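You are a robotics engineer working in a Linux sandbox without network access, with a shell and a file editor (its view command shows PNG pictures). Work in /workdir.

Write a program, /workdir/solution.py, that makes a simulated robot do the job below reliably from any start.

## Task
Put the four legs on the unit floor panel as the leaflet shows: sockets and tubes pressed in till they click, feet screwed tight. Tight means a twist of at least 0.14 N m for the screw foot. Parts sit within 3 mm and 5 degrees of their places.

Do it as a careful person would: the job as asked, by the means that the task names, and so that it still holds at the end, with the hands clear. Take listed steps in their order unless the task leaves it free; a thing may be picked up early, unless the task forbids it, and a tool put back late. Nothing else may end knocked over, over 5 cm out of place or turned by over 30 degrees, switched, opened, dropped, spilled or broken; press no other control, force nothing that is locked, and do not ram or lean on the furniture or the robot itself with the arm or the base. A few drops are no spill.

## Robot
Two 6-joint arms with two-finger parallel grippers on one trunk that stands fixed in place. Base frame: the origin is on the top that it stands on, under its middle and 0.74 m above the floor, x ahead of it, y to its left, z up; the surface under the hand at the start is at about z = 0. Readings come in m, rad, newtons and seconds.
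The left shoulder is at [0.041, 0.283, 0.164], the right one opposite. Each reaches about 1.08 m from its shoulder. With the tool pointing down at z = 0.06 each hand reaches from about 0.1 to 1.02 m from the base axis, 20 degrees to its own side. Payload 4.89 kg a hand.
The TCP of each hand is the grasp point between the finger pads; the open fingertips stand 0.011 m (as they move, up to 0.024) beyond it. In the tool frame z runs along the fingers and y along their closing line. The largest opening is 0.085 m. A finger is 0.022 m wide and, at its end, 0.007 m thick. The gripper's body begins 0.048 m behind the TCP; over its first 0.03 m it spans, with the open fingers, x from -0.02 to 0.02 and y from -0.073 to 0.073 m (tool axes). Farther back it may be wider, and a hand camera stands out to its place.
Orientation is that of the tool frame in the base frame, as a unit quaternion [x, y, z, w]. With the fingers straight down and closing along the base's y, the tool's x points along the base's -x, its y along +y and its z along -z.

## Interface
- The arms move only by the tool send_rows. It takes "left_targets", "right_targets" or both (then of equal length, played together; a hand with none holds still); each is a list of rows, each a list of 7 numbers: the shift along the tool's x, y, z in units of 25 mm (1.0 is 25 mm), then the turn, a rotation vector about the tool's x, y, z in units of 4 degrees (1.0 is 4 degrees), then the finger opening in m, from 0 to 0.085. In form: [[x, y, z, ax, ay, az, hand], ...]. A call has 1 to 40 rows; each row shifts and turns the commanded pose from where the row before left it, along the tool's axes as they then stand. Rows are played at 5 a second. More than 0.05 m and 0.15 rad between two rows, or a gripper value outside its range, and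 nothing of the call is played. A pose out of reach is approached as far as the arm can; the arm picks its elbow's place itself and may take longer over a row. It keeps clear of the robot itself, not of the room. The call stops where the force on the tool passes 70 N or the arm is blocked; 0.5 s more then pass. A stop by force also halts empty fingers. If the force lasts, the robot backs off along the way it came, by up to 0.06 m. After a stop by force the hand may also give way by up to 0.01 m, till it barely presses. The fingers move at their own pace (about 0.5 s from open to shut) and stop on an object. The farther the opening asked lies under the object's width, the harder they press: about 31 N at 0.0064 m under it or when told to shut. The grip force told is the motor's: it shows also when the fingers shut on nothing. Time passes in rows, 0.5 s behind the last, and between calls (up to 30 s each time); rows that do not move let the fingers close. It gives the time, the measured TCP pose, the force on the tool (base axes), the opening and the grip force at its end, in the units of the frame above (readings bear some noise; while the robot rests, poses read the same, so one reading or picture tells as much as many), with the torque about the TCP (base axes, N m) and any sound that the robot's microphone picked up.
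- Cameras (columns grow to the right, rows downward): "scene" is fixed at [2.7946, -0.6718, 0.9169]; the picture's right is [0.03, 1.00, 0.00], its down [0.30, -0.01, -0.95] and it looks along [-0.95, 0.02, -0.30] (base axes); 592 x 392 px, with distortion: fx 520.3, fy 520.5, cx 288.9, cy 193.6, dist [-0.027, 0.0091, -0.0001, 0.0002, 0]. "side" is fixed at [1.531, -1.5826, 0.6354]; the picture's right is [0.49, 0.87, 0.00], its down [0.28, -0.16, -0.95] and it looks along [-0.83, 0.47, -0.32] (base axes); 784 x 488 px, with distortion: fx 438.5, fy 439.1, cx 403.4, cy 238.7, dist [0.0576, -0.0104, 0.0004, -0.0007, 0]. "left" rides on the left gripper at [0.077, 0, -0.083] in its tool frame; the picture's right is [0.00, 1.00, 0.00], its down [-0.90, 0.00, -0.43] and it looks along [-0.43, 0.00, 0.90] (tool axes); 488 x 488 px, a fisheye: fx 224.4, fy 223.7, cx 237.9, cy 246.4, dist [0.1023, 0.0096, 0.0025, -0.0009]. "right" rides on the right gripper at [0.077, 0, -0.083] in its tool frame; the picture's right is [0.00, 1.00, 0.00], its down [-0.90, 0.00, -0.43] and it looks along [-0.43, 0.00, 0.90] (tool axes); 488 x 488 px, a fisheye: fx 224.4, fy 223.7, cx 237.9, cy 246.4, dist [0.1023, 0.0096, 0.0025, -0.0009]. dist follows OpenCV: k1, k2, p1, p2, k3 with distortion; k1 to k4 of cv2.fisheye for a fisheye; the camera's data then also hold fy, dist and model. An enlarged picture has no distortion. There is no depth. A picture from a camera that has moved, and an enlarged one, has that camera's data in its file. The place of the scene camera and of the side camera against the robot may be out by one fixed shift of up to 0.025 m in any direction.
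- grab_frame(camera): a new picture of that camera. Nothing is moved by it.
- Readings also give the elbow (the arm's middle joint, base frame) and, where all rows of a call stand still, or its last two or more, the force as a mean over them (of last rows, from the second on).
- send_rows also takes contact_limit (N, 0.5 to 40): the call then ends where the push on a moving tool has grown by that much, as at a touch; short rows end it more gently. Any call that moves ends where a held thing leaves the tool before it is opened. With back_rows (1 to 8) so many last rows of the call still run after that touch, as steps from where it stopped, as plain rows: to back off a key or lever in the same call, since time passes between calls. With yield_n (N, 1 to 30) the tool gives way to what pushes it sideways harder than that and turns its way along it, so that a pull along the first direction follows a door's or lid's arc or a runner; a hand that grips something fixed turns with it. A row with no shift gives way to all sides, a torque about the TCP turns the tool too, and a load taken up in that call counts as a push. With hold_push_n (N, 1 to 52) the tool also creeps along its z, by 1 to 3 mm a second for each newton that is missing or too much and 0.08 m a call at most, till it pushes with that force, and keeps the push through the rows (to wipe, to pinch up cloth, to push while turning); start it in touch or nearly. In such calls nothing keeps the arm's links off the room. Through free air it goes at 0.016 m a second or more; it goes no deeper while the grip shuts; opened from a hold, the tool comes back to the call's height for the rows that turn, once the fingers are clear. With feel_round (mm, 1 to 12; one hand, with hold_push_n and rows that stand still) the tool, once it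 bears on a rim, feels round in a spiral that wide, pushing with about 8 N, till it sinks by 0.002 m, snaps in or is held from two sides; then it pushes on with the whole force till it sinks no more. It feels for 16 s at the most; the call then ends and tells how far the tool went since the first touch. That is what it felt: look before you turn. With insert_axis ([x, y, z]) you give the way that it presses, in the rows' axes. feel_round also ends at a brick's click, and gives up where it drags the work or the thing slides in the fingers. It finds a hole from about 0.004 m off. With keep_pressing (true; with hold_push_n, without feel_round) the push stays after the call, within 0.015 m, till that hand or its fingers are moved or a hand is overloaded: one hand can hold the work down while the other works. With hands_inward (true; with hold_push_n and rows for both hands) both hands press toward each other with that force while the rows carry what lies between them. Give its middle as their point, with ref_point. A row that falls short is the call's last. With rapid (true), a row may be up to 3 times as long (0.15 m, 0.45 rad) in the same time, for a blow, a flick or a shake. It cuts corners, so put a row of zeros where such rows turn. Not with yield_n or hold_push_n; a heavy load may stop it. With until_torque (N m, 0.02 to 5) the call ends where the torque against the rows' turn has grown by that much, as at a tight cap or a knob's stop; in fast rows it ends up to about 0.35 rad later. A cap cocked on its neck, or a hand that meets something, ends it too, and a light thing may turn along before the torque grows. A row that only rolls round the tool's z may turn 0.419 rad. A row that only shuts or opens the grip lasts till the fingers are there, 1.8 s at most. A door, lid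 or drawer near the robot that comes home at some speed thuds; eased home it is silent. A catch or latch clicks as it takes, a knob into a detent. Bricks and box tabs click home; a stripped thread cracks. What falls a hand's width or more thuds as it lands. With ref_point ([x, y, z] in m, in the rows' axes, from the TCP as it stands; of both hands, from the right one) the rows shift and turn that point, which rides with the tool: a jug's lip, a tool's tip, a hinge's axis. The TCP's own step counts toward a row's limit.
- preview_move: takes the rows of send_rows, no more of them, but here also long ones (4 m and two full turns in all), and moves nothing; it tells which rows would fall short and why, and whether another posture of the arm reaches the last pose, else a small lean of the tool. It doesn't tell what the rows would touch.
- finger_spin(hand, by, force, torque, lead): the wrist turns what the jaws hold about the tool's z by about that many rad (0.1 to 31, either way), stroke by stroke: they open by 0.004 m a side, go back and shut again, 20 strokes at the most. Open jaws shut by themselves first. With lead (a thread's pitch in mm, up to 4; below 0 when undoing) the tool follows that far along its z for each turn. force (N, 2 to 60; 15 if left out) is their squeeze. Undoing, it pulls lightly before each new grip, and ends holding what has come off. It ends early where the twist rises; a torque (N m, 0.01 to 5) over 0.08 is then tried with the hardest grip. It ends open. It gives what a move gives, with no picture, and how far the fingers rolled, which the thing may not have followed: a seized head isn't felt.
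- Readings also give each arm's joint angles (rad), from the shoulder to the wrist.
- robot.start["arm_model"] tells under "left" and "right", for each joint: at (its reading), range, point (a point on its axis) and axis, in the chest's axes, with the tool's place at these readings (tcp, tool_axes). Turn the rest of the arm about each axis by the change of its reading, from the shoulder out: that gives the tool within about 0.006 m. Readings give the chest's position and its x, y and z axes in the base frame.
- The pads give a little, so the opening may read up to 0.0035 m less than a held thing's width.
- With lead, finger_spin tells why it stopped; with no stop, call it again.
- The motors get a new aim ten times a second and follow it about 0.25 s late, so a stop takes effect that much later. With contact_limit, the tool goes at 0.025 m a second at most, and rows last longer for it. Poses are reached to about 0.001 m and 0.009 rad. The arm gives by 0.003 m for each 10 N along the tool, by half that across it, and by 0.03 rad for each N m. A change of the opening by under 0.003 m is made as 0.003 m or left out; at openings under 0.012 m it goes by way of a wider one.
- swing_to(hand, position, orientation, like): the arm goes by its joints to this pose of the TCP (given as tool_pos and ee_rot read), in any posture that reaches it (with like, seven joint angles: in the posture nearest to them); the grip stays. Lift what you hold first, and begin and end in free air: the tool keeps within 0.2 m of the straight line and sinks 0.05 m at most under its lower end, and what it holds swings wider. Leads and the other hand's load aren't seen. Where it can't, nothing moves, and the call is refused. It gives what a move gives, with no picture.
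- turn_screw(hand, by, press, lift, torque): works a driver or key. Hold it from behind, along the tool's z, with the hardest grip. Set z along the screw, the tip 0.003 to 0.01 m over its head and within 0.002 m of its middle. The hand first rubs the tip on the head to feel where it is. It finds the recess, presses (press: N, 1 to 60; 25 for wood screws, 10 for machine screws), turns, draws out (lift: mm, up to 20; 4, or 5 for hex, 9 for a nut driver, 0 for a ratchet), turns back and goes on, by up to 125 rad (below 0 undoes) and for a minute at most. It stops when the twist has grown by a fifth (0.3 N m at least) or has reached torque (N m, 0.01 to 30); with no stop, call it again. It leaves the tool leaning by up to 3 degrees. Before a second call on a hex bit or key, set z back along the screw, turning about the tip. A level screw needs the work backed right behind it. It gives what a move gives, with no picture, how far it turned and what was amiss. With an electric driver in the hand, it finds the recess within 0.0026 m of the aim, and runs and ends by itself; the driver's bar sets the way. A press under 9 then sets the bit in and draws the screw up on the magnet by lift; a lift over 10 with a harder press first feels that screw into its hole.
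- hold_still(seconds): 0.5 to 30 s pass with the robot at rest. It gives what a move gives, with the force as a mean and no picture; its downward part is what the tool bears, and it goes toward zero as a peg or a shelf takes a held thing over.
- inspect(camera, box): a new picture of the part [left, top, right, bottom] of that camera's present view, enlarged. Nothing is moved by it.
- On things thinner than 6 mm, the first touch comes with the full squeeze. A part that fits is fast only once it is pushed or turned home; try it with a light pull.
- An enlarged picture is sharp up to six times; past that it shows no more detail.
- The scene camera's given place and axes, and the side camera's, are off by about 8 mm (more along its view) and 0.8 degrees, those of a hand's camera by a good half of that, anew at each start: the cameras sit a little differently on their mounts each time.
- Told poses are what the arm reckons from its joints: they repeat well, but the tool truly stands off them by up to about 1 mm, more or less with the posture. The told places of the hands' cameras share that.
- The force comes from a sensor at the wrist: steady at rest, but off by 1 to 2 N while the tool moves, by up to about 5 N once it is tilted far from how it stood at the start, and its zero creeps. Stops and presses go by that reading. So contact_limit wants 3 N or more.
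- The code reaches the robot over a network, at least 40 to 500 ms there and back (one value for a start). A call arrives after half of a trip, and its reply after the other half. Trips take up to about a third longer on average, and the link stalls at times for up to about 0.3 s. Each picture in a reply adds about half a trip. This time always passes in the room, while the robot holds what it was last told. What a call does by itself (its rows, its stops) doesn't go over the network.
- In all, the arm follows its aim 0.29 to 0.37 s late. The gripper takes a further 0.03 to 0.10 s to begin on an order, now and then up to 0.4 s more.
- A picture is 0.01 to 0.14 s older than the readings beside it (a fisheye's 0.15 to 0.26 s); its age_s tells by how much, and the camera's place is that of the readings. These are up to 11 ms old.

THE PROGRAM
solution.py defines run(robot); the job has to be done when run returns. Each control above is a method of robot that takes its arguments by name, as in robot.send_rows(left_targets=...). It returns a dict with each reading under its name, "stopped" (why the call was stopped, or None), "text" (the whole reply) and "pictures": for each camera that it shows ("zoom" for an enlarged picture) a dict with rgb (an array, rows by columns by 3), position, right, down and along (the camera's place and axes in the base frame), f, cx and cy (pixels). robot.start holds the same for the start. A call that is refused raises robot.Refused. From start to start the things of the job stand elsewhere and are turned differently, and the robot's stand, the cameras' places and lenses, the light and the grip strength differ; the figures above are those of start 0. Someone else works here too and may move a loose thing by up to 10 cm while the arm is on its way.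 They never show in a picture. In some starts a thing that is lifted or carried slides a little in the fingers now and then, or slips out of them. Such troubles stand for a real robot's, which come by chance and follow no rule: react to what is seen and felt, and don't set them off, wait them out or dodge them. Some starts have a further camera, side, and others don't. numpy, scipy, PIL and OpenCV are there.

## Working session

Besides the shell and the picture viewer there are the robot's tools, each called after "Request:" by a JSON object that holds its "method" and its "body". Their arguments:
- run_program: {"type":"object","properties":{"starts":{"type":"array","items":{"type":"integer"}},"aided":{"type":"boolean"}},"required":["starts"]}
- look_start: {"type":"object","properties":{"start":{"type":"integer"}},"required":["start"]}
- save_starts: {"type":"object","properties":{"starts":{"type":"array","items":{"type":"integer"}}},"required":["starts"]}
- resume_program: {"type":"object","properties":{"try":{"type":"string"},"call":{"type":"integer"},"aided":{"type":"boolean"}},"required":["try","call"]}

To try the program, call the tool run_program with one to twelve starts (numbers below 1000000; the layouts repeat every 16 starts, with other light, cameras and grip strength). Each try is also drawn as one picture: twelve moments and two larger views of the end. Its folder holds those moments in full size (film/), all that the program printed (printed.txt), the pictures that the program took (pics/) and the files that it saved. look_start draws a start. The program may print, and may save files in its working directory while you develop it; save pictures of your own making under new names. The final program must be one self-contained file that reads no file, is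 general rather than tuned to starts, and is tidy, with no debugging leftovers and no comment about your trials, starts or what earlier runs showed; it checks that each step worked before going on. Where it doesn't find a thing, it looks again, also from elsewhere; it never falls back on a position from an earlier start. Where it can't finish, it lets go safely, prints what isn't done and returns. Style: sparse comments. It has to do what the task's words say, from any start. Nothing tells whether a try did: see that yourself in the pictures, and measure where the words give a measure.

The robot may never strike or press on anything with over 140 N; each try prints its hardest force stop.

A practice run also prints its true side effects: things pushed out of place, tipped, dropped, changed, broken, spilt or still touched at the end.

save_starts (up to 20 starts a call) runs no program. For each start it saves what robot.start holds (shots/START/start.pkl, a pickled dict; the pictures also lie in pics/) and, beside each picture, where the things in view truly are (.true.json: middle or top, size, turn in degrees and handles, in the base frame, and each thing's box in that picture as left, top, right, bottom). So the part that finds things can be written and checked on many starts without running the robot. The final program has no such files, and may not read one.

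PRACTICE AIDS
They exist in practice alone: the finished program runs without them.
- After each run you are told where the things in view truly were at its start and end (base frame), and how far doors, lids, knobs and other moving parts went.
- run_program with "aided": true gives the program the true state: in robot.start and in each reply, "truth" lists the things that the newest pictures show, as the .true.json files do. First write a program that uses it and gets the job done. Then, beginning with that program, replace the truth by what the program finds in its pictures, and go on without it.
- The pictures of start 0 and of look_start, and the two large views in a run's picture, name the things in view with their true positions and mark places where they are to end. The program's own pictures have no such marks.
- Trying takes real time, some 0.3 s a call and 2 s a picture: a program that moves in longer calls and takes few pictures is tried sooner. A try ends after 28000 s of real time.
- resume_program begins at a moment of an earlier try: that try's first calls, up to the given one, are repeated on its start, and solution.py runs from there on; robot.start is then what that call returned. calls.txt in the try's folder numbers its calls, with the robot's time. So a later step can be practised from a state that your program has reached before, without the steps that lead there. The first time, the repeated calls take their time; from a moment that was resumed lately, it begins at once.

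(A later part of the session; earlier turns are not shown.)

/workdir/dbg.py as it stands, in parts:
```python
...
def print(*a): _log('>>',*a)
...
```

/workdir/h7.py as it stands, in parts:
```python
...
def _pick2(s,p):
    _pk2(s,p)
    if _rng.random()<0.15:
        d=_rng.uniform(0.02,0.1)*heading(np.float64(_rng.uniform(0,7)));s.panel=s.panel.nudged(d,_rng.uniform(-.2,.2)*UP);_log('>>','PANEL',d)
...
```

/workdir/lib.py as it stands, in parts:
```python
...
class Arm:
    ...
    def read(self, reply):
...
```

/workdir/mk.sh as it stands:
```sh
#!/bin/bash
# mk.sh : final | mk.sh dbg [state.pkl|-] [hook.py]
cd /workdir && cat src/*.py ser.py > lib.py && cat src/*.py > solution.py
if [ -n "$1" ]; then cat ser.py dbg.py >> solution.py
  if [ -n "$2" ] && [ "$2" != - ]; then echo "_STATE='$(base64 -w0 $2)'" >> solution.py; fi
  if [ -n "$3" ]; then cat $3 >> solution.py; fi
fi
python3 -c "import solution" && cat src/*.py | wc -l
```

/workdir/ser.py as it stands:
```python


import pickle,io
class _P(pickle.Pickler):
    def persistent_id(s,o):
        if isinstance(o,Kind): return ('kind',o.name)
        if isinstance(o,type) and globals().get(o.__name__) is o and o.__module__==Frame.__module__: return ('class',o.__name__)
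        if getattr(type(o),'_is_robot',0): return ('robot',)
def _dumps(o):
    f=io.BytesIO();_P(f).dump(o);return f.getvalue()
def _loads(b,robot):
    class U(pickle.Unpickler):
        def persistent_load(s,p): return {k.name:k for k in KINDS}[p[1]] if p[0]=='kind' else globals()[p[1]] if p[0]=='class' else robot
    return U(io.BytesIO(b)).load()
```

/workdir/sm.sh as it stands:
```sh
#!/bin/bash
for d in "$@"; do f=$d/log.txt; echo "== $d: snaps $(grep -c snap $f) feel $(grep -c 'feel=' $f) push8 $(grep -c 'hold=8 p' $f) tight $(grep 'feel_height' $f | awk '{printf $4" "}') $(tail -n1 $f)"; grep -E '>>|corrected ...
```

Request:
{"method": "run_program", "body": {"starts": [161,163,164,165,167,169,170,172,173,175], "aided": true}}

```text
start 161: the program ran to its end; ended at 968 s after 487 calls; force stops 0; side effects: none; picture: runs/046_start161/film.png
truly, at the start (base frame, m): unit floor panel middle [0.496, -0.081, 0.009], turned 130.0 degrees; leg socket middle [0.716, -0.357, 0.032], turned 133.0 degrees; leg tube middle [0.856, -0.229, 0.059], turned 133.0 degrees; screw foot middle [0.293, 0.06, 0.037], turned 135.0 degrees; leg socket middle [0.649, -0.284, 0.032], turned 133.0 degrees; leg tube middle [0.428, 0.194, 0.059], turned 135.0 degrees; screw foot middle [0.223, 0.131, 0.037], turned 135.0 degrees; leg socket middle [0.784, -0.295, 0.032], turned 133.0 degrees; leg tube middle [0.789, -0.155, 0.059], turned 133.0 degrees; screw foot middle [0.359, 0.125, 0.037], turned 135.0 degrees; leg socket middle [0.716, -0.221, 0.032], turned 133.0 degrees; leg tube middle [0.357, 0.265, 0.059], turned 135.0 degrees; screw foot middle [0.288, 0.196, 0.037], turned 135.0 degrees; unit floor parts board middle [0.756, -0.253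, 0.013], turned 133.0 degrees; unit floor leaflet middle [0.315, -0.345, 0.133], turned 122.0 degrees; unit floor parts board middle [0.329, 0.166, 0.023], turned 135.0 degrees
truly, at the end (base frame, m): unit floor panel middle [0.498, -0.079, 0.009], turned 130.0 degrees; leg socket middle [0.483, -0.21, 0.027], turned 133.0 degrees; leg tube middle [0.628, -0.088, 0.074], turned 149.0 degrees; screw foot middle [0.483, -0.21, 0.116], turned 144.0 degrees; leg socket middle [0.367, -0.072, 0.027], turned 163.0 degrees; leg tube middle [0.512, 0.05, 0.074], turned 119.0 degrees; screw foot middle [0.367, -0.072, 0.116], turned 131.0 degrees; leg socket middle [0.628, -0.088, 0.027], turned 133.0 degrees; leg tube middle [0.483, -0.21, 0.074], turned 118.0 degrees; screw foot middle [0.628, -0.088, 0.116], turned 128.0 degrees; leg socket middle [0.512, 0.05, 0.027], turned 161.0 degrees; leg tube middle [0.367, -0.072, 0.074], turned 91.0 degrees; screw foot middle [0.512, 0.05, 0.116], turned 130.0 degrees
truly, parts that move: brown spares box left lid wing turns from 90 (shut) to 0 (open) degrees: 0 at the start, 0 to 0 on the way, 0 at the end; brown spares box tuck flap turns from 90 (shut) to 0 (open) degrees: -0 at the start, -0 to -0 on the way, -0 at the end
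[487 968s] >> done
[487 968s] end

start 163: the program ran to its end; ended at 1039 s after 497 calls; force stops 0; side effects: none; picture: runs/046_start163/film.png
truly, at the start (base frame, m): unit floor panel middle [0.512, -0.099, 0.009], turned 137.0 degrees; leg socket middle [0.735, -0.37, 0.032], turned 137.0 degrees; leg tube middle [0.866, -0.231, 0.059], turned 137.0 degrees; screw foot middle [0.293, 0.06, 0.037], turned 135.0 degrees; leg socket middle [0.663, -0.301, 0.032], turned 137.0 degrees; leg tube middle [0.428, 0.194, 0.059], turned 135.0 degrees; screw foot middle [0.223, 0.131, 0.037], turned 135.0 degrees; leg socket middle [0.799, -0.303, 0.032], turned 137.0 degrees; leg tube middle [0.793, -0.163, 0.059], turned 137.0 degrees; screw foot middle [0.359, 0.125, 0.037], turned 135.0 degrees; leg socket middle [0.726, -0.234, 0.032], turned 137.0 degrees; leg tube middle [0.357, 0.265, 0.059], turned 135.0 degrees; screw foot middle [0.288, 0.196, 0.037], turned 135.0 degrees; unit floor leaflet middle [0.301, -0.331, 0.133], turned 120.0 degrees; unit floor parts board middle [0.768, -0.263, 0.013], turned 137.0 degrees
truly, at the end (base frame, m): unit floor panel middle [0.518, -0.098, 0.009], turned 137.0 degrees; leg socket middle [0.518, -0.23, 0.027], turned 142.0 degrees; leg tube middle [0.518, -0.23, 0.074], turned 121.0 degrees; screw foot middle [0.518, -0.23, 0.116], turned 144.0 degrees; leg socket middle [0.387, -0.106, 0.027], turned 167.0 degrees; leg tube middle [0.518, 0.032, 0.074], turned 119.0 degrees; screw foot middle [0.387, -0.106, 0.116], turned 125.0 degrees; leg socket middle [0.648, -0.092, 0.027], turned 151.0 degrees; leg tube middle [0.648, -0.092, 0.074], turned 136.0 degrees; screw foot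 middle [0.648, -0.092, 0.116], turned 122.0 degrees; leg socket middle [0.518, 0.032, 0.027], turned 166.0 degrees; leg tube middle [0.387, -0.106, 0.074], turned 98.0 degrees; screw foot middle [0.518, 0.032, 0.116], turned 128.0 degrees
truly, parts that move: brown spares box tuck flap turns from 90 (shut) to 0 (open) degrees: -0 at the start, -0 to -0 on the way, -0 at the end
[497 1039s] >> done
[497 1039s] end

start 164: the program ran to its end; ended at 1208 s after 539 calls; force stops 0; side effects: none; picture: runs/046_start164/film.png
truly, at the start (base frame, m): unit floor panel middle [0.55, -0.032, 0.009], turned 133.0 degrees; leg socket middle [0.74, -0.376, 0.032], turned 133.0 degrees; leg tube middle [0.878, -0.246, 0.059], turned 133.0 degrees; screw foot middle [0.286, 0.068, 0.037], turned 133.0 degrees; leg socket middle [0.671, -0.304, 0.032], turned 133.0 degrees; leg tube middle [0.425, 0.197, 0.059], turned 133.0 degrees; screw foot middle [0.218, 0.141, 0.037], turned 133.0 degrees; leg socket middle [0.807, -0.313, 0.032], turned 133.0 degrees; leg tube middle [0.809, -0.173, 0.059], turned 133.0 degrees; screw foot middle [0.353, 0.131, 0.037], turned 133.0 degrees; leg socket middle [0.738, -0.241, 0.032], turned 133.0 degrees; leg tube middle [0.357, 0.271, 0.059], turned 133.0 degrees; screw foot middle [0.285, 0.204, 0.037], turned 133.0 degrees; unit floor leaflet middle [0.297, -0.318, 0.133], turned 120.0 degrees; unit floor parts board middle [0.778, -0.271, 0.013], turned 133.0 degrees; unit floor parts board middle [0.325, 0.173, 0.023], turned 133.0 degrees
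truly, at the end (base frame, m): unit floor panel middle [0.553, -0.036, 0.009], turned 132.0 degrees; leg socket middle [0.543, -0.167, 0.027], turned 163.0 degrees; leg tube middle [0.543, -0.167, 0.074], turned 103.0 degrees; screw foot middle [0.543, -0.167, 0.116], turned 136.0 degrees; leg socket middle [0.422, -0.034, 0.027], turned 173.0 degrees; leg tube middle [0.422, -0.034, 0.074], turned 101.0 degrees; screw foot middle [0.422, -0.034, 0.116], turned 144.0 degrees; leg socket middle [0.683, -0.04, 0.027], turned 149.0 degrees; leg tube middle [0.683, -0.04, 0.074], turned 132.0 degrees; screw foot middle [0.683, -0.04, 0.116], turned 147.0 degrees; leg socket middle [0.563, 0.094, 0.027], turned 160.0 degrees; leg tube middle [0.563, 0.094, 0.074], turned 122.0 degrees; screw foot middle [0.563, 0.094, 0.116], turned 144.0 degrees
truly, parts that move: brown spares box left lid wing turns from 90 (shut) to 0 (open) degrees: 0 at the start, 0 to 0 on the way, 0 at the end; brown spares box tuck flap turns from 90 (shut) to 0 (open) degrees: -0 at the start, -0 to -0 on the way, -0 at the end
[82 189s] >> the socket has left the right hand
[539 1208s] >> done
[539 1208s] end

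start 165: the program ran to its end; ended at 1049 s after 494 calls; force stops 0; side effects: none; picture: runs/046_start165/film.png
truly, at the start (base frame, m): unit floor panel middle [0.508, -0.095, 0.009], turned 140.0 degrees; leg socket middle [0.732, -0.378, 0.032], turned 135.0 degrees; leg tube middle [0.867, -0.244, 0.059], turned 135.0 degrees; screw foot middle [0.293, 0.06, 0.037], turned 135.0 degrees; leg socket middle [0.662, -0.307, 0.032], turned 135.0 degrees; leg tube middle [0.428, 0.194, 0.059], turned 135.0 degrees; screw foot middle [0.223, 0.131, 0.037], turned 135.0 degrees; leg socket middle [0.797, -0.313, 0.032], turned 135.0 degrees; leg tube middle [0.796, -0.173, 0.059], turned 135.0 degrees; screw foot middle [0.359, 0.125, 0.037], turned 135.0 degrees; leg socket middle [0.727, -0.242, 0.032], turned 135.0 degrees; leg tube middle [0.357, 0.265, 0.059], turned 135.0 degrees; screw foot middle [0.288, 0.196, 0.037], turned 135.0 degrees; unit floor parts board middle [0.329, 0.166, 0.023], turned 135.0 degrees; unit floor leaflet middle [0.306, -0.366, 0.133], turned 121.0 degrees
truly, at the end (base frame, m): unit floor panel middle [0.51, -0.092, 0.009], turned 140.0 degrees; leg socket middle [0.517, -0.223, 0.027], turned 45.0 degrees; leg tube middle [0.639, -0.077, 0.074], turned 165.0 degrees; screw foot middle [0.517, -0.223, 0.116], turned 144.0 degrees; leg socket middle [0.379, -0.108, 0.027], turned 136.0 degrees; leg tube middle [0.379, -0.108, 0.074], turned 103.0 degrees; screw foot middle [0.379, -0.108, 0.116], turned 128.0 degrees; leg socket middle [0.639, -0.077, 0.027], turned 150.0 degrees; leg tube middle [0.517, -0.223, 0.074], turned 120.0 degrees; screw foot middle [0.639, -0.077, 0.116], turned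 127.0 degrees; leg socket middle [0.501, 0.038, 0.027], turned 135.0 degrees; leg tube middle [0.501, 0.038, 0.074], turned 106.0 degrees; screw foot middle [0.501, 0.038, 0.116], turned 129.0 degrees
truly, parts that move: brown spares box left lid wing turns from 90 (shut) to 0 (open) degrees: 0 at the start, 0 to 0 on the way, 0 at the end; brown spares box tuck flap turns from 90 (shut) to 0 (open) degrees: -0 at the start, -0 to -0 on the way, -0 at the end
[494 1048s] >> done
[494 1048s] end

start 167: the program ran to its end; ended at 1113 s after 536 calls; force stops 0; side effects: none; picture: runs/046_start167/film.png
truly, at the start (base frame, m): unit floor panel middle [0.559, -0.057, 0.009], turned 139.0 degrees; leg socket middle [0.733, -0.37, 0.032], turned 138.0 degrees; leg tube middle [0.861, -0.229, 0.059], turned 138.0 degrees; screw foot middle [0.293, 0.06, 0.037], turned 135.0 degrees; leg socket middle [0.659, -0.302, 0.032], turned 138.0 degrees; leg tube middle [0.428, 0.194, 0.059], turned 135.0 degrees; screw foot middle [0.223, 0.131, 0.037], turned 135.0 degrees; leg socket middle [0.795, -0.302, 0.032], turned 138.0 degrees; leg tube middle [0.787, -0.162, 0.059], turned 138.0 degrees; screw foot middle [0.359, 0.125, 0.037], turned 135.0 degrees; leg socket middle [0.721, -0.234, 0.032], turned 138.0 degrees; leg tube middle [0.357, 0.265, 0.059], turned 135.0 degrees; screw foot middle [0.288, 0.196, 0.037], turned 135.0 degrees; unit floor parts board middle [0.329, 0.166, 0.023], turned 135.0 degrees; unit floor parts board middle [0.763, -0.262, 0.013], turned 138.0 degrees; unit floor leaflet middle [0.289, -0.32, 0.133], turned 126.0 degrees
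truly, at the end (base frame, m): unit floor panel middle [0.563, -0.057, 0.009], turned 138.0 degrees; leg socket middle [0.565, -0.188, 0.027], turned 136.0 degrees; leg tube middle [0.692, -0.047, 0.074], turned 167.0 degrees; screw foot middle [0.565, -0.188, 0.116], turned 146.0 degrees; leg socket middle [0.432, -0.068, 0.027], turned 136.0 degrees; leg tube middle [0.432, -0.068, 0.074], turned 104.0 degrees; screw foot middle [0.432, -0.068, 0.116], turned 140.0 degrees; leg socket middle [0.692, -0.047, 0.027], turned 151.0 degrees; leg tube middle [0.565, -0.188, 0.074], turned 122.0 degrees; screw foot middle [0.692, -0.047, 0.116], turned 141.0 degrees; leg socket middle [0.559, 0.073, 0.027], turned 152.0 degrees; leg tube middle [0.559, 0.073, 0.074], turned 132.0 degrees; screw foot middle [0.559, 0.073, 0.116], turned 142.0 degrees
truly, parts that move: brown spares box left lid wing turns from 90 (shut) to 0 (open) degrees: 0 at the start, 0 to 0 on the way, 0 at the end; brown spares box tuck flap turns from 90 (shut) to 0 (open) degrees: -0 at the start, -0 to -0 on the way, -0 at the end
[161 341s] >> the tube has left the left hand
[536 1113s] >> done
[536 1113s] end

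start 169: the program ran to its end; ended at 1471 s after 633 calls; force stops 0; side effects: none; picture: runs/046_start169/film.png
truly, at the start (base frame, m): unit floor panel middle [0.521, 0.14, 0.009], turned 140.0 degrees; leg socket middle [0.743, -0.184, 0.032], turned 129.0 degrees; leg tube middle [0.89, -0.064, 0.059], turned 129.0 degrees; screw foot middle [0.289, 0.279, 0.037], turned 131.0 degrees; leg socket middle [0.679, -0.107, 0.032], turned 129.0 degrees; leg tube middle [0.432, 0.404, 0.059], turned 131.0 degrees; screw foot middle [0.223, 0.355, 0.037], turned 131.0 degrees; leg socket middle [0.814, -0.126, 0.032], turned 129.0 degrees; leg tube middle [0.826, 0.014, 0.059], turned 129.0 degrees; screw foot middle [0.358, 0.34, 0.037], turned 131.0 degrees; leg socket middle [0.75, -0.049, 0.032], turned 129.0 degrees; leg tube middle [0.366, 0.48, 0.059], turned 131.0 degrees; screw foot middle [0.292, 0.415, 0.037], turned 131.0 degrees; unit floor parts board middle [0.331, 0.383, 0.023], turned 131.0 degrees; unit floor leaflet middle [0.29, -0.118, 0.133], turned 152.0 degrees
truly, at the end (base frame, m): unit floor panel middle [0.522, 0.133, 0.009], turned 140.0 degrees; leg socket middle [0.529, 0.002, 0.027], turned 144.0 degrees; leg tube middle [0.529, 0.002, 0.074], turned 138.0 degrees; screw foot middle [0.652, 0.147, 0.116], turned 120.0 degrees; leg socket middle [0.392, 0.118, 0.027], turned 129.0 degrees; leg tube middle [0.392, 0.118, 0.074], turned 85.0 degrees; screw foot middle [0.392, 0.118, 0.116], turned 106.0 degrees; leg socket middle [0.652, 0.147, 0.027], turned 144.0 degrees; leg tube middle [0.652, 0.147, 0.074], turned 129.0 degrees; screw foot middle [0.529, 0.002, 0.116], turned 144.0 degrees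; leg socket middle [0.515, 0.263, 0.027], turned 144.0 degrees; leg tube middle [0.515, 0.263, 0.074], turned 86.0 degrees; screw foot middle [0.515, 0.263, 0.116], turned 109.0 degrees
truly, parts that move: brown spares box left lid wing turns from 90 (shut) to 0 (open) degrees: 0 at the start, 0 to 0 on the way, 0 at the end; brown spares box tuck flap turns from 90 (shut) to 0 (open) degrees: -0 at the start, -0 to -0 on the way, -0 at the end
[217 496s] >> the foot has left the left hand
[633 1471s] >> done
[633 1471s] end

start 170: the program ran to its end; ended at 1156 s after 494 calls; force stops 0; side effects: none; picture: runs/046_start170/film.png
truly, at the start (base frame, m): unit floor panel middle [0.56, 0.16, 0.009], turned 135.0 degrees; leg socket middle [0.734, -0.158, 0.032], turned 135.0 degrees; leg tube middle [0.869, -0.025, 0.059], turned 135.0 degrees; screw foot middle [0.293, 0.272, 0.037], turned 135.0 degrees; leg socket middle [0.663, -0.087, 0.032], turned 135.0 degrees; leg tube middle [0.428, 0.407, 0.059], turned 135.0 degrees; screw foot middle [0.223, 0.343, 0.037], turned 135.0 degrees; leg socket middle [0.799, -0.094, 0.032], turned 135.0 degrees; leg tube middle [0.799, 0.046, 0.059], turned 135.0 degrees; screw foot middle [0.359, 0.337, 0.037], turned 135.0 degrees; leg socket middle [0.729, -0.022, 0.032], turned 135.0 degrees; leg tube middle [0.357, 0.477, 0.059], turned 135.0 degrees; screw foot middle [0.288, 0.408, 0.037], turned 135.0 degrees; unit floor leaflet middle [0.328, -0.1, 0.133], turned 150.0 degrees; unit floor parts board middle [0.329, 0.378, 0.023], turned 135.0 degrees; unit floor parts board middle [0.77, -0.052, 0.013], turned 135.0 degrees
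truly, at the end (base frame, m): unit floor panel middle [0.553, 0.164, 0.009], turned 133.0 degrees; leg socket middle [0.421, 0.164, 0.027], turned 162.0 degrees; leg tube middle [0.683, 0.161, 0.074], turned 148.0 degrees; screw foot middle [0.544, 0.032, 0.116], turned 113.0 degrees; leg socket middle [0.561, 0.294, 0.027], turned 163.0 degrees; leg tube middle [0.561, 0.294, 0.074], turned 118.0 degrees; screw foot middle [0.421, 0.164, 0.116], turned 96.0 degrees; leg socket middle [0.544, 0.032, 0.027], turned 147.0 degrees; leg tube middle [0.544, 0.032, 0.074], turned 117.0 degrees; screw foot middle [0.683, 0.161, 0.116], turned 126.0 degrees; leg socket middle [0.683, 0.161, 0.027], turned 147.0 degrees; leg tube middle [0.421, 0.164, 0.074], turned 74.0 degrees; screw foot middle [0.561, 0.294, 0.116], turned 110.0 degrees
truly, parts that move: brown spares box left lid wing turns from 90 (shut) to 0 (open) degrees: 0 at the start, 0 to 0 on the way, 0 at the end; brown spares box tuck flap turns from 90 (shut) to 0 (open) degrees: -0 at the start, -0 to -0 on the way, -0 at the end
[494 1156s] >> done
[494 1156s] end

start 172: the program ran to its end; ended at 1118 s after 513 calls; force stops 0; side effects: none; picture: runs/046_start172/film.png
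truly, at the start (base frame, m): unit floor panel middle [0.507, -0.05, 0.009], turned 137.0 degrees; leg socket middle [0.695, -0.338, 0.032], turned 132.0 degrees; leg tube middle [0.836, -0.211, 0.059], turned 132.0 degrees; screw foot middle [0.284, 0.081, 0.037], turned 136.0 degrees; leg socket middle [0.628, -0.264, 0.032], turned 132.0 degrees; leg tube middle [0.416, 0.218, 0.059], turned 136.0 degrees; screw foot middle [0.212, 0.151, 0.037], turned 136.0 degrees; leg socket middle [0.764, -0.276, 0.032], turned 132.0 degrees; leg tube middle [0.77, -0.137, 0.059], turned 132.0 degrees; screw foot middle [0.348, 0.148, 0.037], turned 136.0 degrees; leg socket middle [0.697, -0.202, 0.032], turned 132.0 degrees; leg tube middle [0.344, 0.287, 0.059], turned 136.0 degrees; screw foot middle [0.276, 0.217, 0.037], turned 136.0 degrees; unit floor leaflet middle [0.263, -0.3, 0.133], turned 140.0 degrees; unit floor parts board middle [0.318, 0.188, 0.023], turned 136.0 degrees
truly, at the end (base frame, m): unit floor panel middle [0.514, -0.045, 0.009], turned 136.0 degrees; leg socket middle [0.511, -0.177, 0.027], turned 131.0 degrees; leg tube middle [0.511, -0.177, 0.074], turned 117.0 degrees; screw foot middle [0.511, -0.177, 0.116], turned 140.0 degrees; leg socket middle [0.382, -0.051, 0.027], turned 130.0 degrees; leg tube middle [0.515, 0.085, 0.074], turned 112.0 degrees; screw foot middle [0.382, -0.051, 0.116], turned 128.0 degrees; leg socket middle [0.644, -0.041, 0.027], turned 147.0 degrees; leg tube middle [0.644, -0.041, 0.074], turned 130.0 degrees; screw foot middle [0.644, -0.041, 0.116], turned 130.0 degrees; leg socket middle [0.515, 0.085, 0.027], turned 146.0 degrees; leg tube middle [0.382, -0.051, 0.074], turned 92.0 degrees;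 screw foot middle [0.515, 0.085, 0.116], turned 129.0 degrees
truly, parts that move: brown spares box left lid wing turns from 90 (shut) to 0 (open) degrees: 0 at the start, 0 to 0 on the way, 0 at the end; brown spares box tuck flap turns from 90 (shut) to 0 (open) degrees: -0 at the start, -0 to -0 on the way, -0 at the end
[513 1118s] >> done
[513 1118s] end

start 173: the program ran to its end; ended at 1014 s after 495 calls; force stops 0; side effects: none; picture: runs/046_start173/film.png
truly, at the start (base frame, m): unit floor panel middle [0.513, 0.179, 0.009], turned 134.0 degrees; leg socket middle [0.728, -0.082, 0.032], turned 138.0 degrees; leg tube middle [0.856, 0.058, 0.059], turned 138.0 degrees; screw foot middle [0.305, 0.331, 0.037], turned 134.0 degrees; leg socket middle [0.654, -0.015, 0.032], turned 138.0 degrees; leg tube middle [0.441, 0.464, 0.059], turned 134.0 degrees; screw foot middle [0.236, 0.403, 0.037], turned 134.0 degrees; leg socket middle [0.79, -0.014, 0.032], turned 138.0 degrees; leg tube middle [0.782, 0.126, 0.059], turned 138.0 degrees; screw foot middle [0.371, 0.395, 0.037], turned 134.0 degrees; leg socket middle [0.716, 0.053, 0.032], turned 138.0 degrees; leg tube middle [0.372, 0.535, 0.059], turned 134.0 degrees; screw foot middle [0.301, 0.467, 0.037], turned 134.0 degrees; unit floor parts board middle [0.342, 0.437, 0.023], turned 134.0 degrees
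truly, at the end (base frame, m): unit floor panel middle [0.513, 0.189, 0.009], turned 133.0 degrees; leg socket middle [0.503, 0.058, 0.027], turned 151.0 degrees; leg tube middle [0.643, 0.187, 0.074], turned 136.0 degrees; screw foot middle [0.381, 0.19, 0.116], turned 116.0 degrees; leg socket middle [0.381, 0.19, 0.027], turned 166.0 degrees; leg tube middle [0.381, 0.19, 0.074], turned 90.0 degrees; screw foot middle [0.503, 0.058, 0.116], turned 158.0 degrees; leg socket middle [0.643, 0.187, 0.027], turned 151.0 degrees; leg tube middle [0.503, 0.058, 0.074], turned 121.0 degrees; screw foot middle [0.643, 0.187, 0.116], turned 113.0 degrees; leg socket middle [0.521, 0.319, 0.027], turned 151.0 degrees; leg tube middle [0.521, 0.319, 0.074], turned 88.0 degrees; screw foot middle [0.521, 0.319, 0.116], turned 98.0 degrees
truly, parts that move: brown spares box left lid wing turns from 90 (shut) to 0 (open) degrees: 0 at the start, 0 to 0 on the way, 0 at the end; brown spares box tuck flap turns from 90 (shut) to 0 (open) degrees: -0 at the start, -0 to -0 on the way, -0 at the end
[495 1014s] >> done
[495 1014s] end

start 175: the program ran to its end; ended at 1024 s after 486 calls; force stops 0; side effects: none; picture: runs/046_start175/film.png
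truly, at the start (base frame, m): unit floor panel middle [0.532, 0.145, 0.009], turned 140.0 degrees; leg socket middle [0.731, -0.153, 0.032], turned 139.0 degrees; leg tube middle [0.857, -0.011, 0.059], turned 139.0 degrees; screw foot middle [0.289, 0.285, 0.037], turned 135.0 degrees; leg socket middle [0.656, -0.087, 0.032], turned 139.0 degrees; leg tube middle [0.423, 0.42, 0.059], turned 135.0 degrees; screw foot middle [0.218, 0.356, 0.037], turned 135.0 degrees; leg socket middle [0.792, -0.084, 0.032], turned 139.0 degrees; leg tube middle [0.782, 0.056, 0.059], turned 139.0 degrees; screw foot middle [0.354, 0.351, 0.037], turned 135.0 degrees; leg socket middle [0.717, -0.018, 0.032], turned 139.0 degrees; leg tube middle [0.352, 0.491, 0.059], turned 135.0 degrees; screw foot middle [0.283, 0.421, 0.037], turned 135.0 degrees; unit floor leaflet middle [0.351, -0.135, 0.133], turned 153.0 degrees
truly, at the end (base frame, m): unit floor panel middle [0.529, 0.14, 0.009], turned 139.0 degrees; leg socket middle [0.535, 0.008, 0.027], turned 153.0 degrees; leg tube middle [0.658, 0.153, 0.074], turned 154.0 degrees; screw foot middle [0.535, 0.008, 0.116], turned 116.0 degrees; leg socket middle [0.398, 0.125, 0.027], turned 137.0 degrees; leg tube middle [0.398, 0.125, 0.074], turned 90.0 degrees; screw foot middle [0.398, 0.125, 0.116], turned 117.0 degrees; leg socket middle [0.658, 0.153, 0.027], turned 153.0 degrees; leg tube middle [0.535, 0.008, 0.074], turned 122.0 degrees; screw foot middle [0.658, 0.153, 0.116], turned 116.0 degrees; leg socket middle [0.522, 0.27, 0.027], turned 152.0 degrees; leg tube middle [0.522, 0.27, 0.074], turned 90.0 degrees; screw foot middle [0.522, 0.27, 0.116], turned 113.0 degrees
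truly, parts that move: brown spares box left lid wing turns from 90 (shut) to 0 (open) degrees: 0 at the start, 0 to 0 on the way, 0 at the end; brown spares box tuck flap turns from 90 (shut) to 0 (open) degrees: -0 at the start, -0 to -0 on the way, -0 at the end
[486 1024s] >> done
[486 1024s] end
```

```bash
cd /workdir; ./sm.sh runs/046_* | cut -c1-170; grep -h 'stroke tight' runs/04[56]_*/log.txt | sed 's/.*Tz=//' | sort -g | tr '\n' ' '; grep -l -i crack runs/04[56]_*/log.txt; grep -h -o 'F=\[[^]]*\]' runs/04[56]_*/log.txt | tr -d 'F=[]' | awk '{f=sqrt($1*$1+$2*$2+$3*$3); if(f>m)m=f} END{print "max F",m}'
```

```text
== runs/046_start161: snaps 8 feel 1 push8 1 tight 0.1421 0.1421 0.1421 0.1421  [487 968s] end
[487 968s] >> done
== runs/046_start163: snaps 8 feel 1 push8 2 tight 0.1420 0.1419 0.1418 0.1419  [497 1039s] end
[497 1039s] >> done
== runs/046_start164: snaps 8 feel 1 push8 3 tight 0.1420 0.1421 0.1420 0.1420  [539 1208s] end
[82 189s] >> the socket has left the right hand
[84 194s] survey [ 0.6698 -0.3037  0.    ]
[168 406s] hold err [-0.1 -0.7  0.9] tilt 5 corrected by [9.9 0.  9.9] [0. 0. 0.]
[539 1208s] >> done
== runs/046_start165: snaps 8 feel 3 push8 4 tight 0.1417 0.1417 0.1417 0.1418  [494 1048s] end
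[494 1048s] >> done
== runs/046_start167: snaps 8 feel 0 push8 1 tight 0.1420 0.1421 0.1423 0.1422  [536 1113s] end
[161 341s] >> the tube has left the left hand
[163 346s] survey [0.5095 0.1201 0.    ]
[536 1113s] >> done
== runs/046_start169: snaps 8 feel 4 push8 6 tight 0.1414 0.1424 0.1426 0.1423  [633 1471s] end
[199 446s] hold err [ 1.9  1.7 -0. ] tilt 1 corrected by [ 5.6  0.  21. ] [-0.  0. -0.]
[217 496s]    l  p=[0.4611 0.2709 0.2487] F=[-0.3  0.1  0.3] Tz=-0.01 w=0.0 the held thing left the tool; the co ['heard: thud']
[217 496s] >> the foot has left the left hand
[218 498s] survey [0.4613 0.2711 0.    ]
[276 658s] lay [0.5193 0.1351 0.0435] [ 0.77 -0.64  0.  ]
[282 673s] survey [0.4812 0.1673 0.    ]
[633 1471s] >> done
== runs/046_start170: snaps 8 feel 1 push8 3 tight 0.1420 0.1419 0.1420 0.1420  [494 1156s] end
[494 1156s] >> done
== runs/046_start172: snaps 8 feel 3 push8 5 tight 0.1422 0.1420 0.1421 0.1421  [513 1118s] end
[147 328s] hold err [ 1.1 -0.9 -1.2] tilt 0 corrected by [-0.   0.  13.7] [0. 0. 0.]
[513 1118s] >> done
== runs/046_start173: snaps 8 feel 1 push8 6 tight 0.1427 0.1419 0.1423 0.1424  [495 1014s] end
[495 1014s] >> done
== runs/046_start175: snaps 8 feel 1 push8 3 tight 0.1413 0.1415 0.1412 0.1414  [486 1024s] end
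[486 1024s] >> done
0.16 0.17 0.17 0.18 0.18 0.19 0.19 0.19 0.19 0.19 0.19 0.19 0.19 0.2 0.2 0.2 0.2 0.2 0.2 0.21 0.21 0.21 0.21 0.21 0.21 0.21 0.22 0.22 0.22 0.22 0.22 0.22 0.22 0.22 0.22 0.22 0.22 0.22 0.22 0.22 0.22 0.22 0.23 0.23 0.23 0.23 0.23 0.23 0.23 0.23 0.23 0.23 0.24 0.24 0.24 0.24 0.24 0.24 0.24 0.25 0.25 0.25 0.25 0.26 max F 27.0326
```

View /workdir/runs/045_start160/film.png

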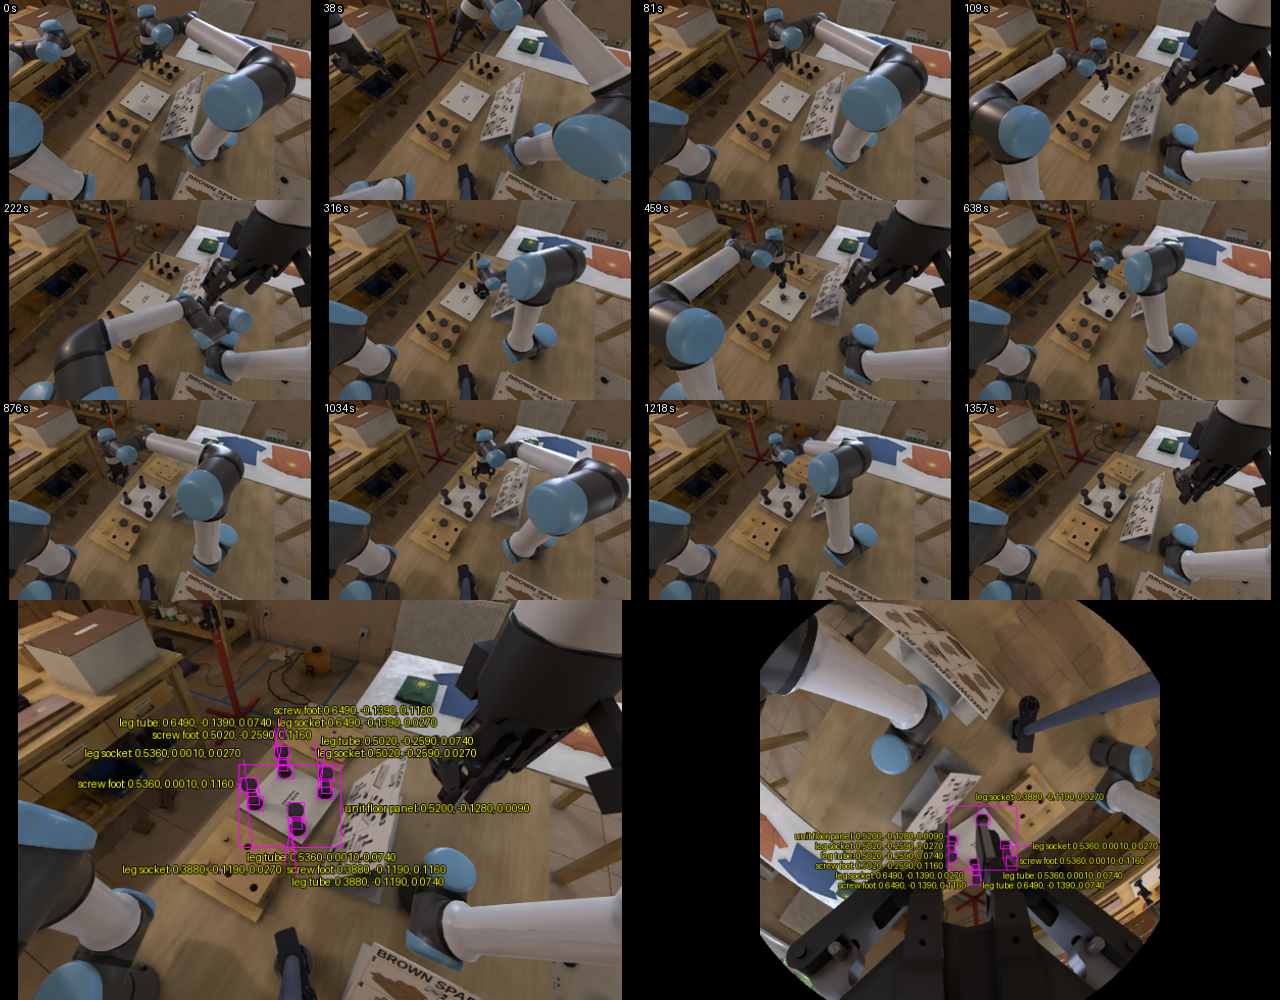

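```bash
cd /workdir && grep -n -E 'screw|stroke|unti' runs/045_start162/log.txt | head -14 | cut -c1-170; cat > h8.py <<'E'
def run(robot):
    a=Arm(robot,'right');a.opening=0
    out=[]
    for k in range(16):
        r=[];
        for _ in range(8):
            o=robot.send_rows(right_targets=[[0,0,0,0,0,0,0]]);a.read(o);r.append(a.twist)
        builtins.print(k,round(a.joints[5],3),np.round(np.mean(r),3),np.round(np.std(r,ddof=1),3),r,o['right_force'])
        o=robot.send_rows(right_targets=[[0,0,0,0,0,np.degrees(0.04)/4,0]]);a.read(o)
        if 'heard' in o['text']: builtins.print([l for l in o['text'].splitlines() if 'heard' in l])
E
./mk.sh dbg - h8.py
```

```text
47:[246 566s] screw hole 1
48:[255 591s]    r hold=4 unti=0.08 p=[ 0.4768 -0.0315  0.1487] F=[-0.7 -0.5  2.8] Tz=0.03 w=0.0535  
49:[263 615s]    r hold=4 unti=0.08 p=[ 0.4764 -0.032   0.1451] F=[-0.1 -0.1  3. ] Tz=0.02 w=0.0532  
50:[271 638s]    r hold=4 unti=0.08 p=[ 0.4759 -0.0315  0.1408] F=[-4.  -0.4  5. ] Tz=0.01 w=0.0532  
51:[279 660s]    r hold=4 unti=0.08 p=[ 0.4759 -0.0315  0.1384] F=[-0.2  0.9  0.7] Tz=-0.11 w=0.0535 the torque grew by the amount asked; 
52:[296 679s] stroke tight Tz=0.2
60:[318 742s] screw hole 2
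61:[327 767s]    r hold=4 unti=0.08 p=[ 0.3716 -0.1859  0.1479] F=[-0.9  1.   2.4] Tz=0.02 w=0.0535  
62:[335 791s]    r hold=4 unti=0.08 p=[ 0.3715 -0.1861  0.1437] F=[-0.8 -0.9  2.7] Tz=0.02 w=0.0532  
63:[343 814s]    r hold=4 unti=0.08 p=[ 0.3714 -0.1864  0.1396] F=[-0.8 -1.   3.9] Tz=0.0 w=0.0532  
64:[351 835s]    r hold=4 unti=0.08 p=[ 0.3705 -0.186   0.1368] F=[-0.2  0.2  0. ] Tz=-0.12 w=0.0535 the torque grew by the amount asked; 
65:[371 858s] stroke tight Tz=0.19
71:[391 900s] screw hole 0
72:[400 924s]    r hold=4 unti=0.08 p=[ 0.6271 -0.1308  0.1485] F=[-0.7 -0.2  3.1] Tz=0.02 w=0.0532  
1637
```

Request:
{"method": "resume_program", "body": {"try": "045_start162", "call": 279, "aided": true}}

```text
start 162: the program ran to its end; ended at 821 s after 144 calls; force stops 0; side effects: uf foot3 is still touched; picture: runs/047_start162/film.png
truly, at the start (base frame, m): unit floor panel middle [0.502, -0.163, 0.009], turned 147.0 degrees; leg socket middle [0.731, -0.441, 0.032], turned 132.0 degrees; leg tube middle [0.871, -0.313, 0.059], turned 132.0 degrees; screw foot middle [0.293, -0.011, 0.037], turned 135.0 degrees; leg socket middle [0.664, -0.367, 0.032], turned 132.0 degrees; leg tube middle [0.428, 0.124, 0.059], turned 135.0 degrees; screw foot middle [0.223, 0.06, 0.037], turned 135.0 degrees; leg socket middle [0.799, -0.379, 0.032], turned 132.0 degrees; leg tube middle [0.804, -0.239, 0.059], turned 132.0 degrees; screw foot middle [0.359, 0.054, 0.037], turned 135.0 degrees; leg socket middle [0.732, -0.305, 0.032], turned 132.0 degrees; leg tube middle [0.357, 0.194, 0.059], turned 135.0 degrees; screw foot middle [0.288, 0.125, 0.037], turned 135.0 degrees; unit floor leaflet middle [0.332, -0.453, 0.133], turned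 133.0 degrees; unit floor parts board middle [0.771, -0.337, 0.013], turned 132.0 degrees; unit floor parts board middle [0.329, 0.095, 0.023], turned 135.0 degrees
truly, at the end (base frame, m): unit floor panel middle [0.475, -0.163, 0.009], turned 135.0 degrees; leg socket middle [0.471, -0.294, 0.027], turned 135.0 degrees; leg tube middle [0.471, -0.294, 0.074], turned 121.0 degrees; screw foot middle [0.293, -0.011, 0.037], turned 135.0 degrees; leg socket middle [0.344, -0.168, 0.027], turned 149.0 degrees; leg tube middle [0.344, -0.168, 0.074], turned 93.0 degrees; screw foot middle [0.223, 0.06, 0.037], turned 135.0 degrees; leg socket middle [0.605, -0.159, 0.027], turned 136.0 degrees; leg tube middle [0.605, -0.159, 0.074], turned 136.0 degrees; screw foot middle [0.359, 0.054, 0.037], turned 135.0 degrees; leg socket middle [0.477, -0.033, 0.027], turned 151.0 degrees; leg tube middle [0.477, -0.033, 0.074], turned 92.0 degrees; screw foot middle [0.477, -0.033, 0.116], turned 93.0 degrees; unit floor parts board middle [0.329, 0.095, 0.023], turned 135.0 degrees; unit floor parts board middle [0.771, -0.337, 0.013], turned 132.0 degrees
0 0.639 -0.099 0.01 [-0.11, -0.11, -0.1, -0.1, -0.1, -0.1, -0.09, -0.08] [-0.2, 0.0, 0.2]
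1 0.67 0.119 0.006 [0.13, 0.12, 0.12, 0.12, 0.11, 0.11, 0.12, 0.12] [-0.5, 0.0, -0.2]
2 0.714 0.131 0.006 [0.14, 0.14, 0.13, 0.13, 0.13, 0.13, 0.12, 0.13] [-0.3, 0.0, -0.1]
3 0.749 0.144 0.011 [0.16, 0.15, 0.15, 0.14, 0.14, 0.13, 0.13, 0.15] [0.0, -0.2, 0.1]
4 0.789 0.161 0.015 [0.18, 0.18, 0.14, 0.15, 0.15, 0.16, 0.17, 0.16] [0.0, -0.3, -0.2]
5 0.829 0.17 0.019 [0.19, 0.19, 0.16, 0.16, 0.16, 0.17, 0.19, 0.14] [-0.5, -0.2, 0.2]
6 0.869 0.199 0.027 [0.23, 0.23, 0.21, 0.18, 0.18, 0.18, 0.22, 0.16] [-0.3, 0.1, -0.5]
7 0.908 0.214 0.033 [0.25, 0.25, 0.2, 0.25, 0.18, 0.17, 0.22, 0.19] [-0.1, -0.2, -0.3]
8 0.946 0.189 0.027 [0.21, 0.2, 0.18, 0.24, 0.16, 0.16, 0.19, 0.17] [0.0, 0.4, -0.1]
9 0.984 0.2 0.032 [0.24, 0.23, 0.24, 0.18, 0.18, 0.16, 0.18, 0.19] [-0.2, -0.3, 0.1]
10 1.012 0.859 0.052 [0.87, 0.88, 0.8, 0.76, 0.91, 0.87, 0.88, 0.9] [2.0, 0.6, 0.0]
11 1.054 0.6 0.046 [0.62, 0.59, 0.61, 0.56, 0.56, 0.58, 0.58, 0.7] [1.0, -0.2, -0.1]
12 1.096 0.644 0.057 [0.62, 0.66, 0.71, 0.6, 0.72, 0.67, 0.55, 0.62] [2.8, -0.8, -0.1]
13 1.127 0.791 0.045 [0.79, 0.81, 0.75, 0.85, 0.82, 0.83, 0.76, 0.72] [2.1, -0.3, -0.3]
14 1.173 0.785 0.073 [0.86, 0.76, 0.85, 0.85, 0.83, 0.68, 0.69, 0.76] [0.6, -0.4, -0.2]
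15 1.213 0.749 0.058 [0.73, 0.82, 0.69, 0.69, 0.8, 0.68, 0.8, 0.78] [2.4, -0.6, -0.1]
```

```bash
cd /workdir && sed -i "s/if _rng.random()<0.15:/if _rng.random()<0.04:/" h7.py && ./mk.sh dbg - h7.py
```

```text
1637
```

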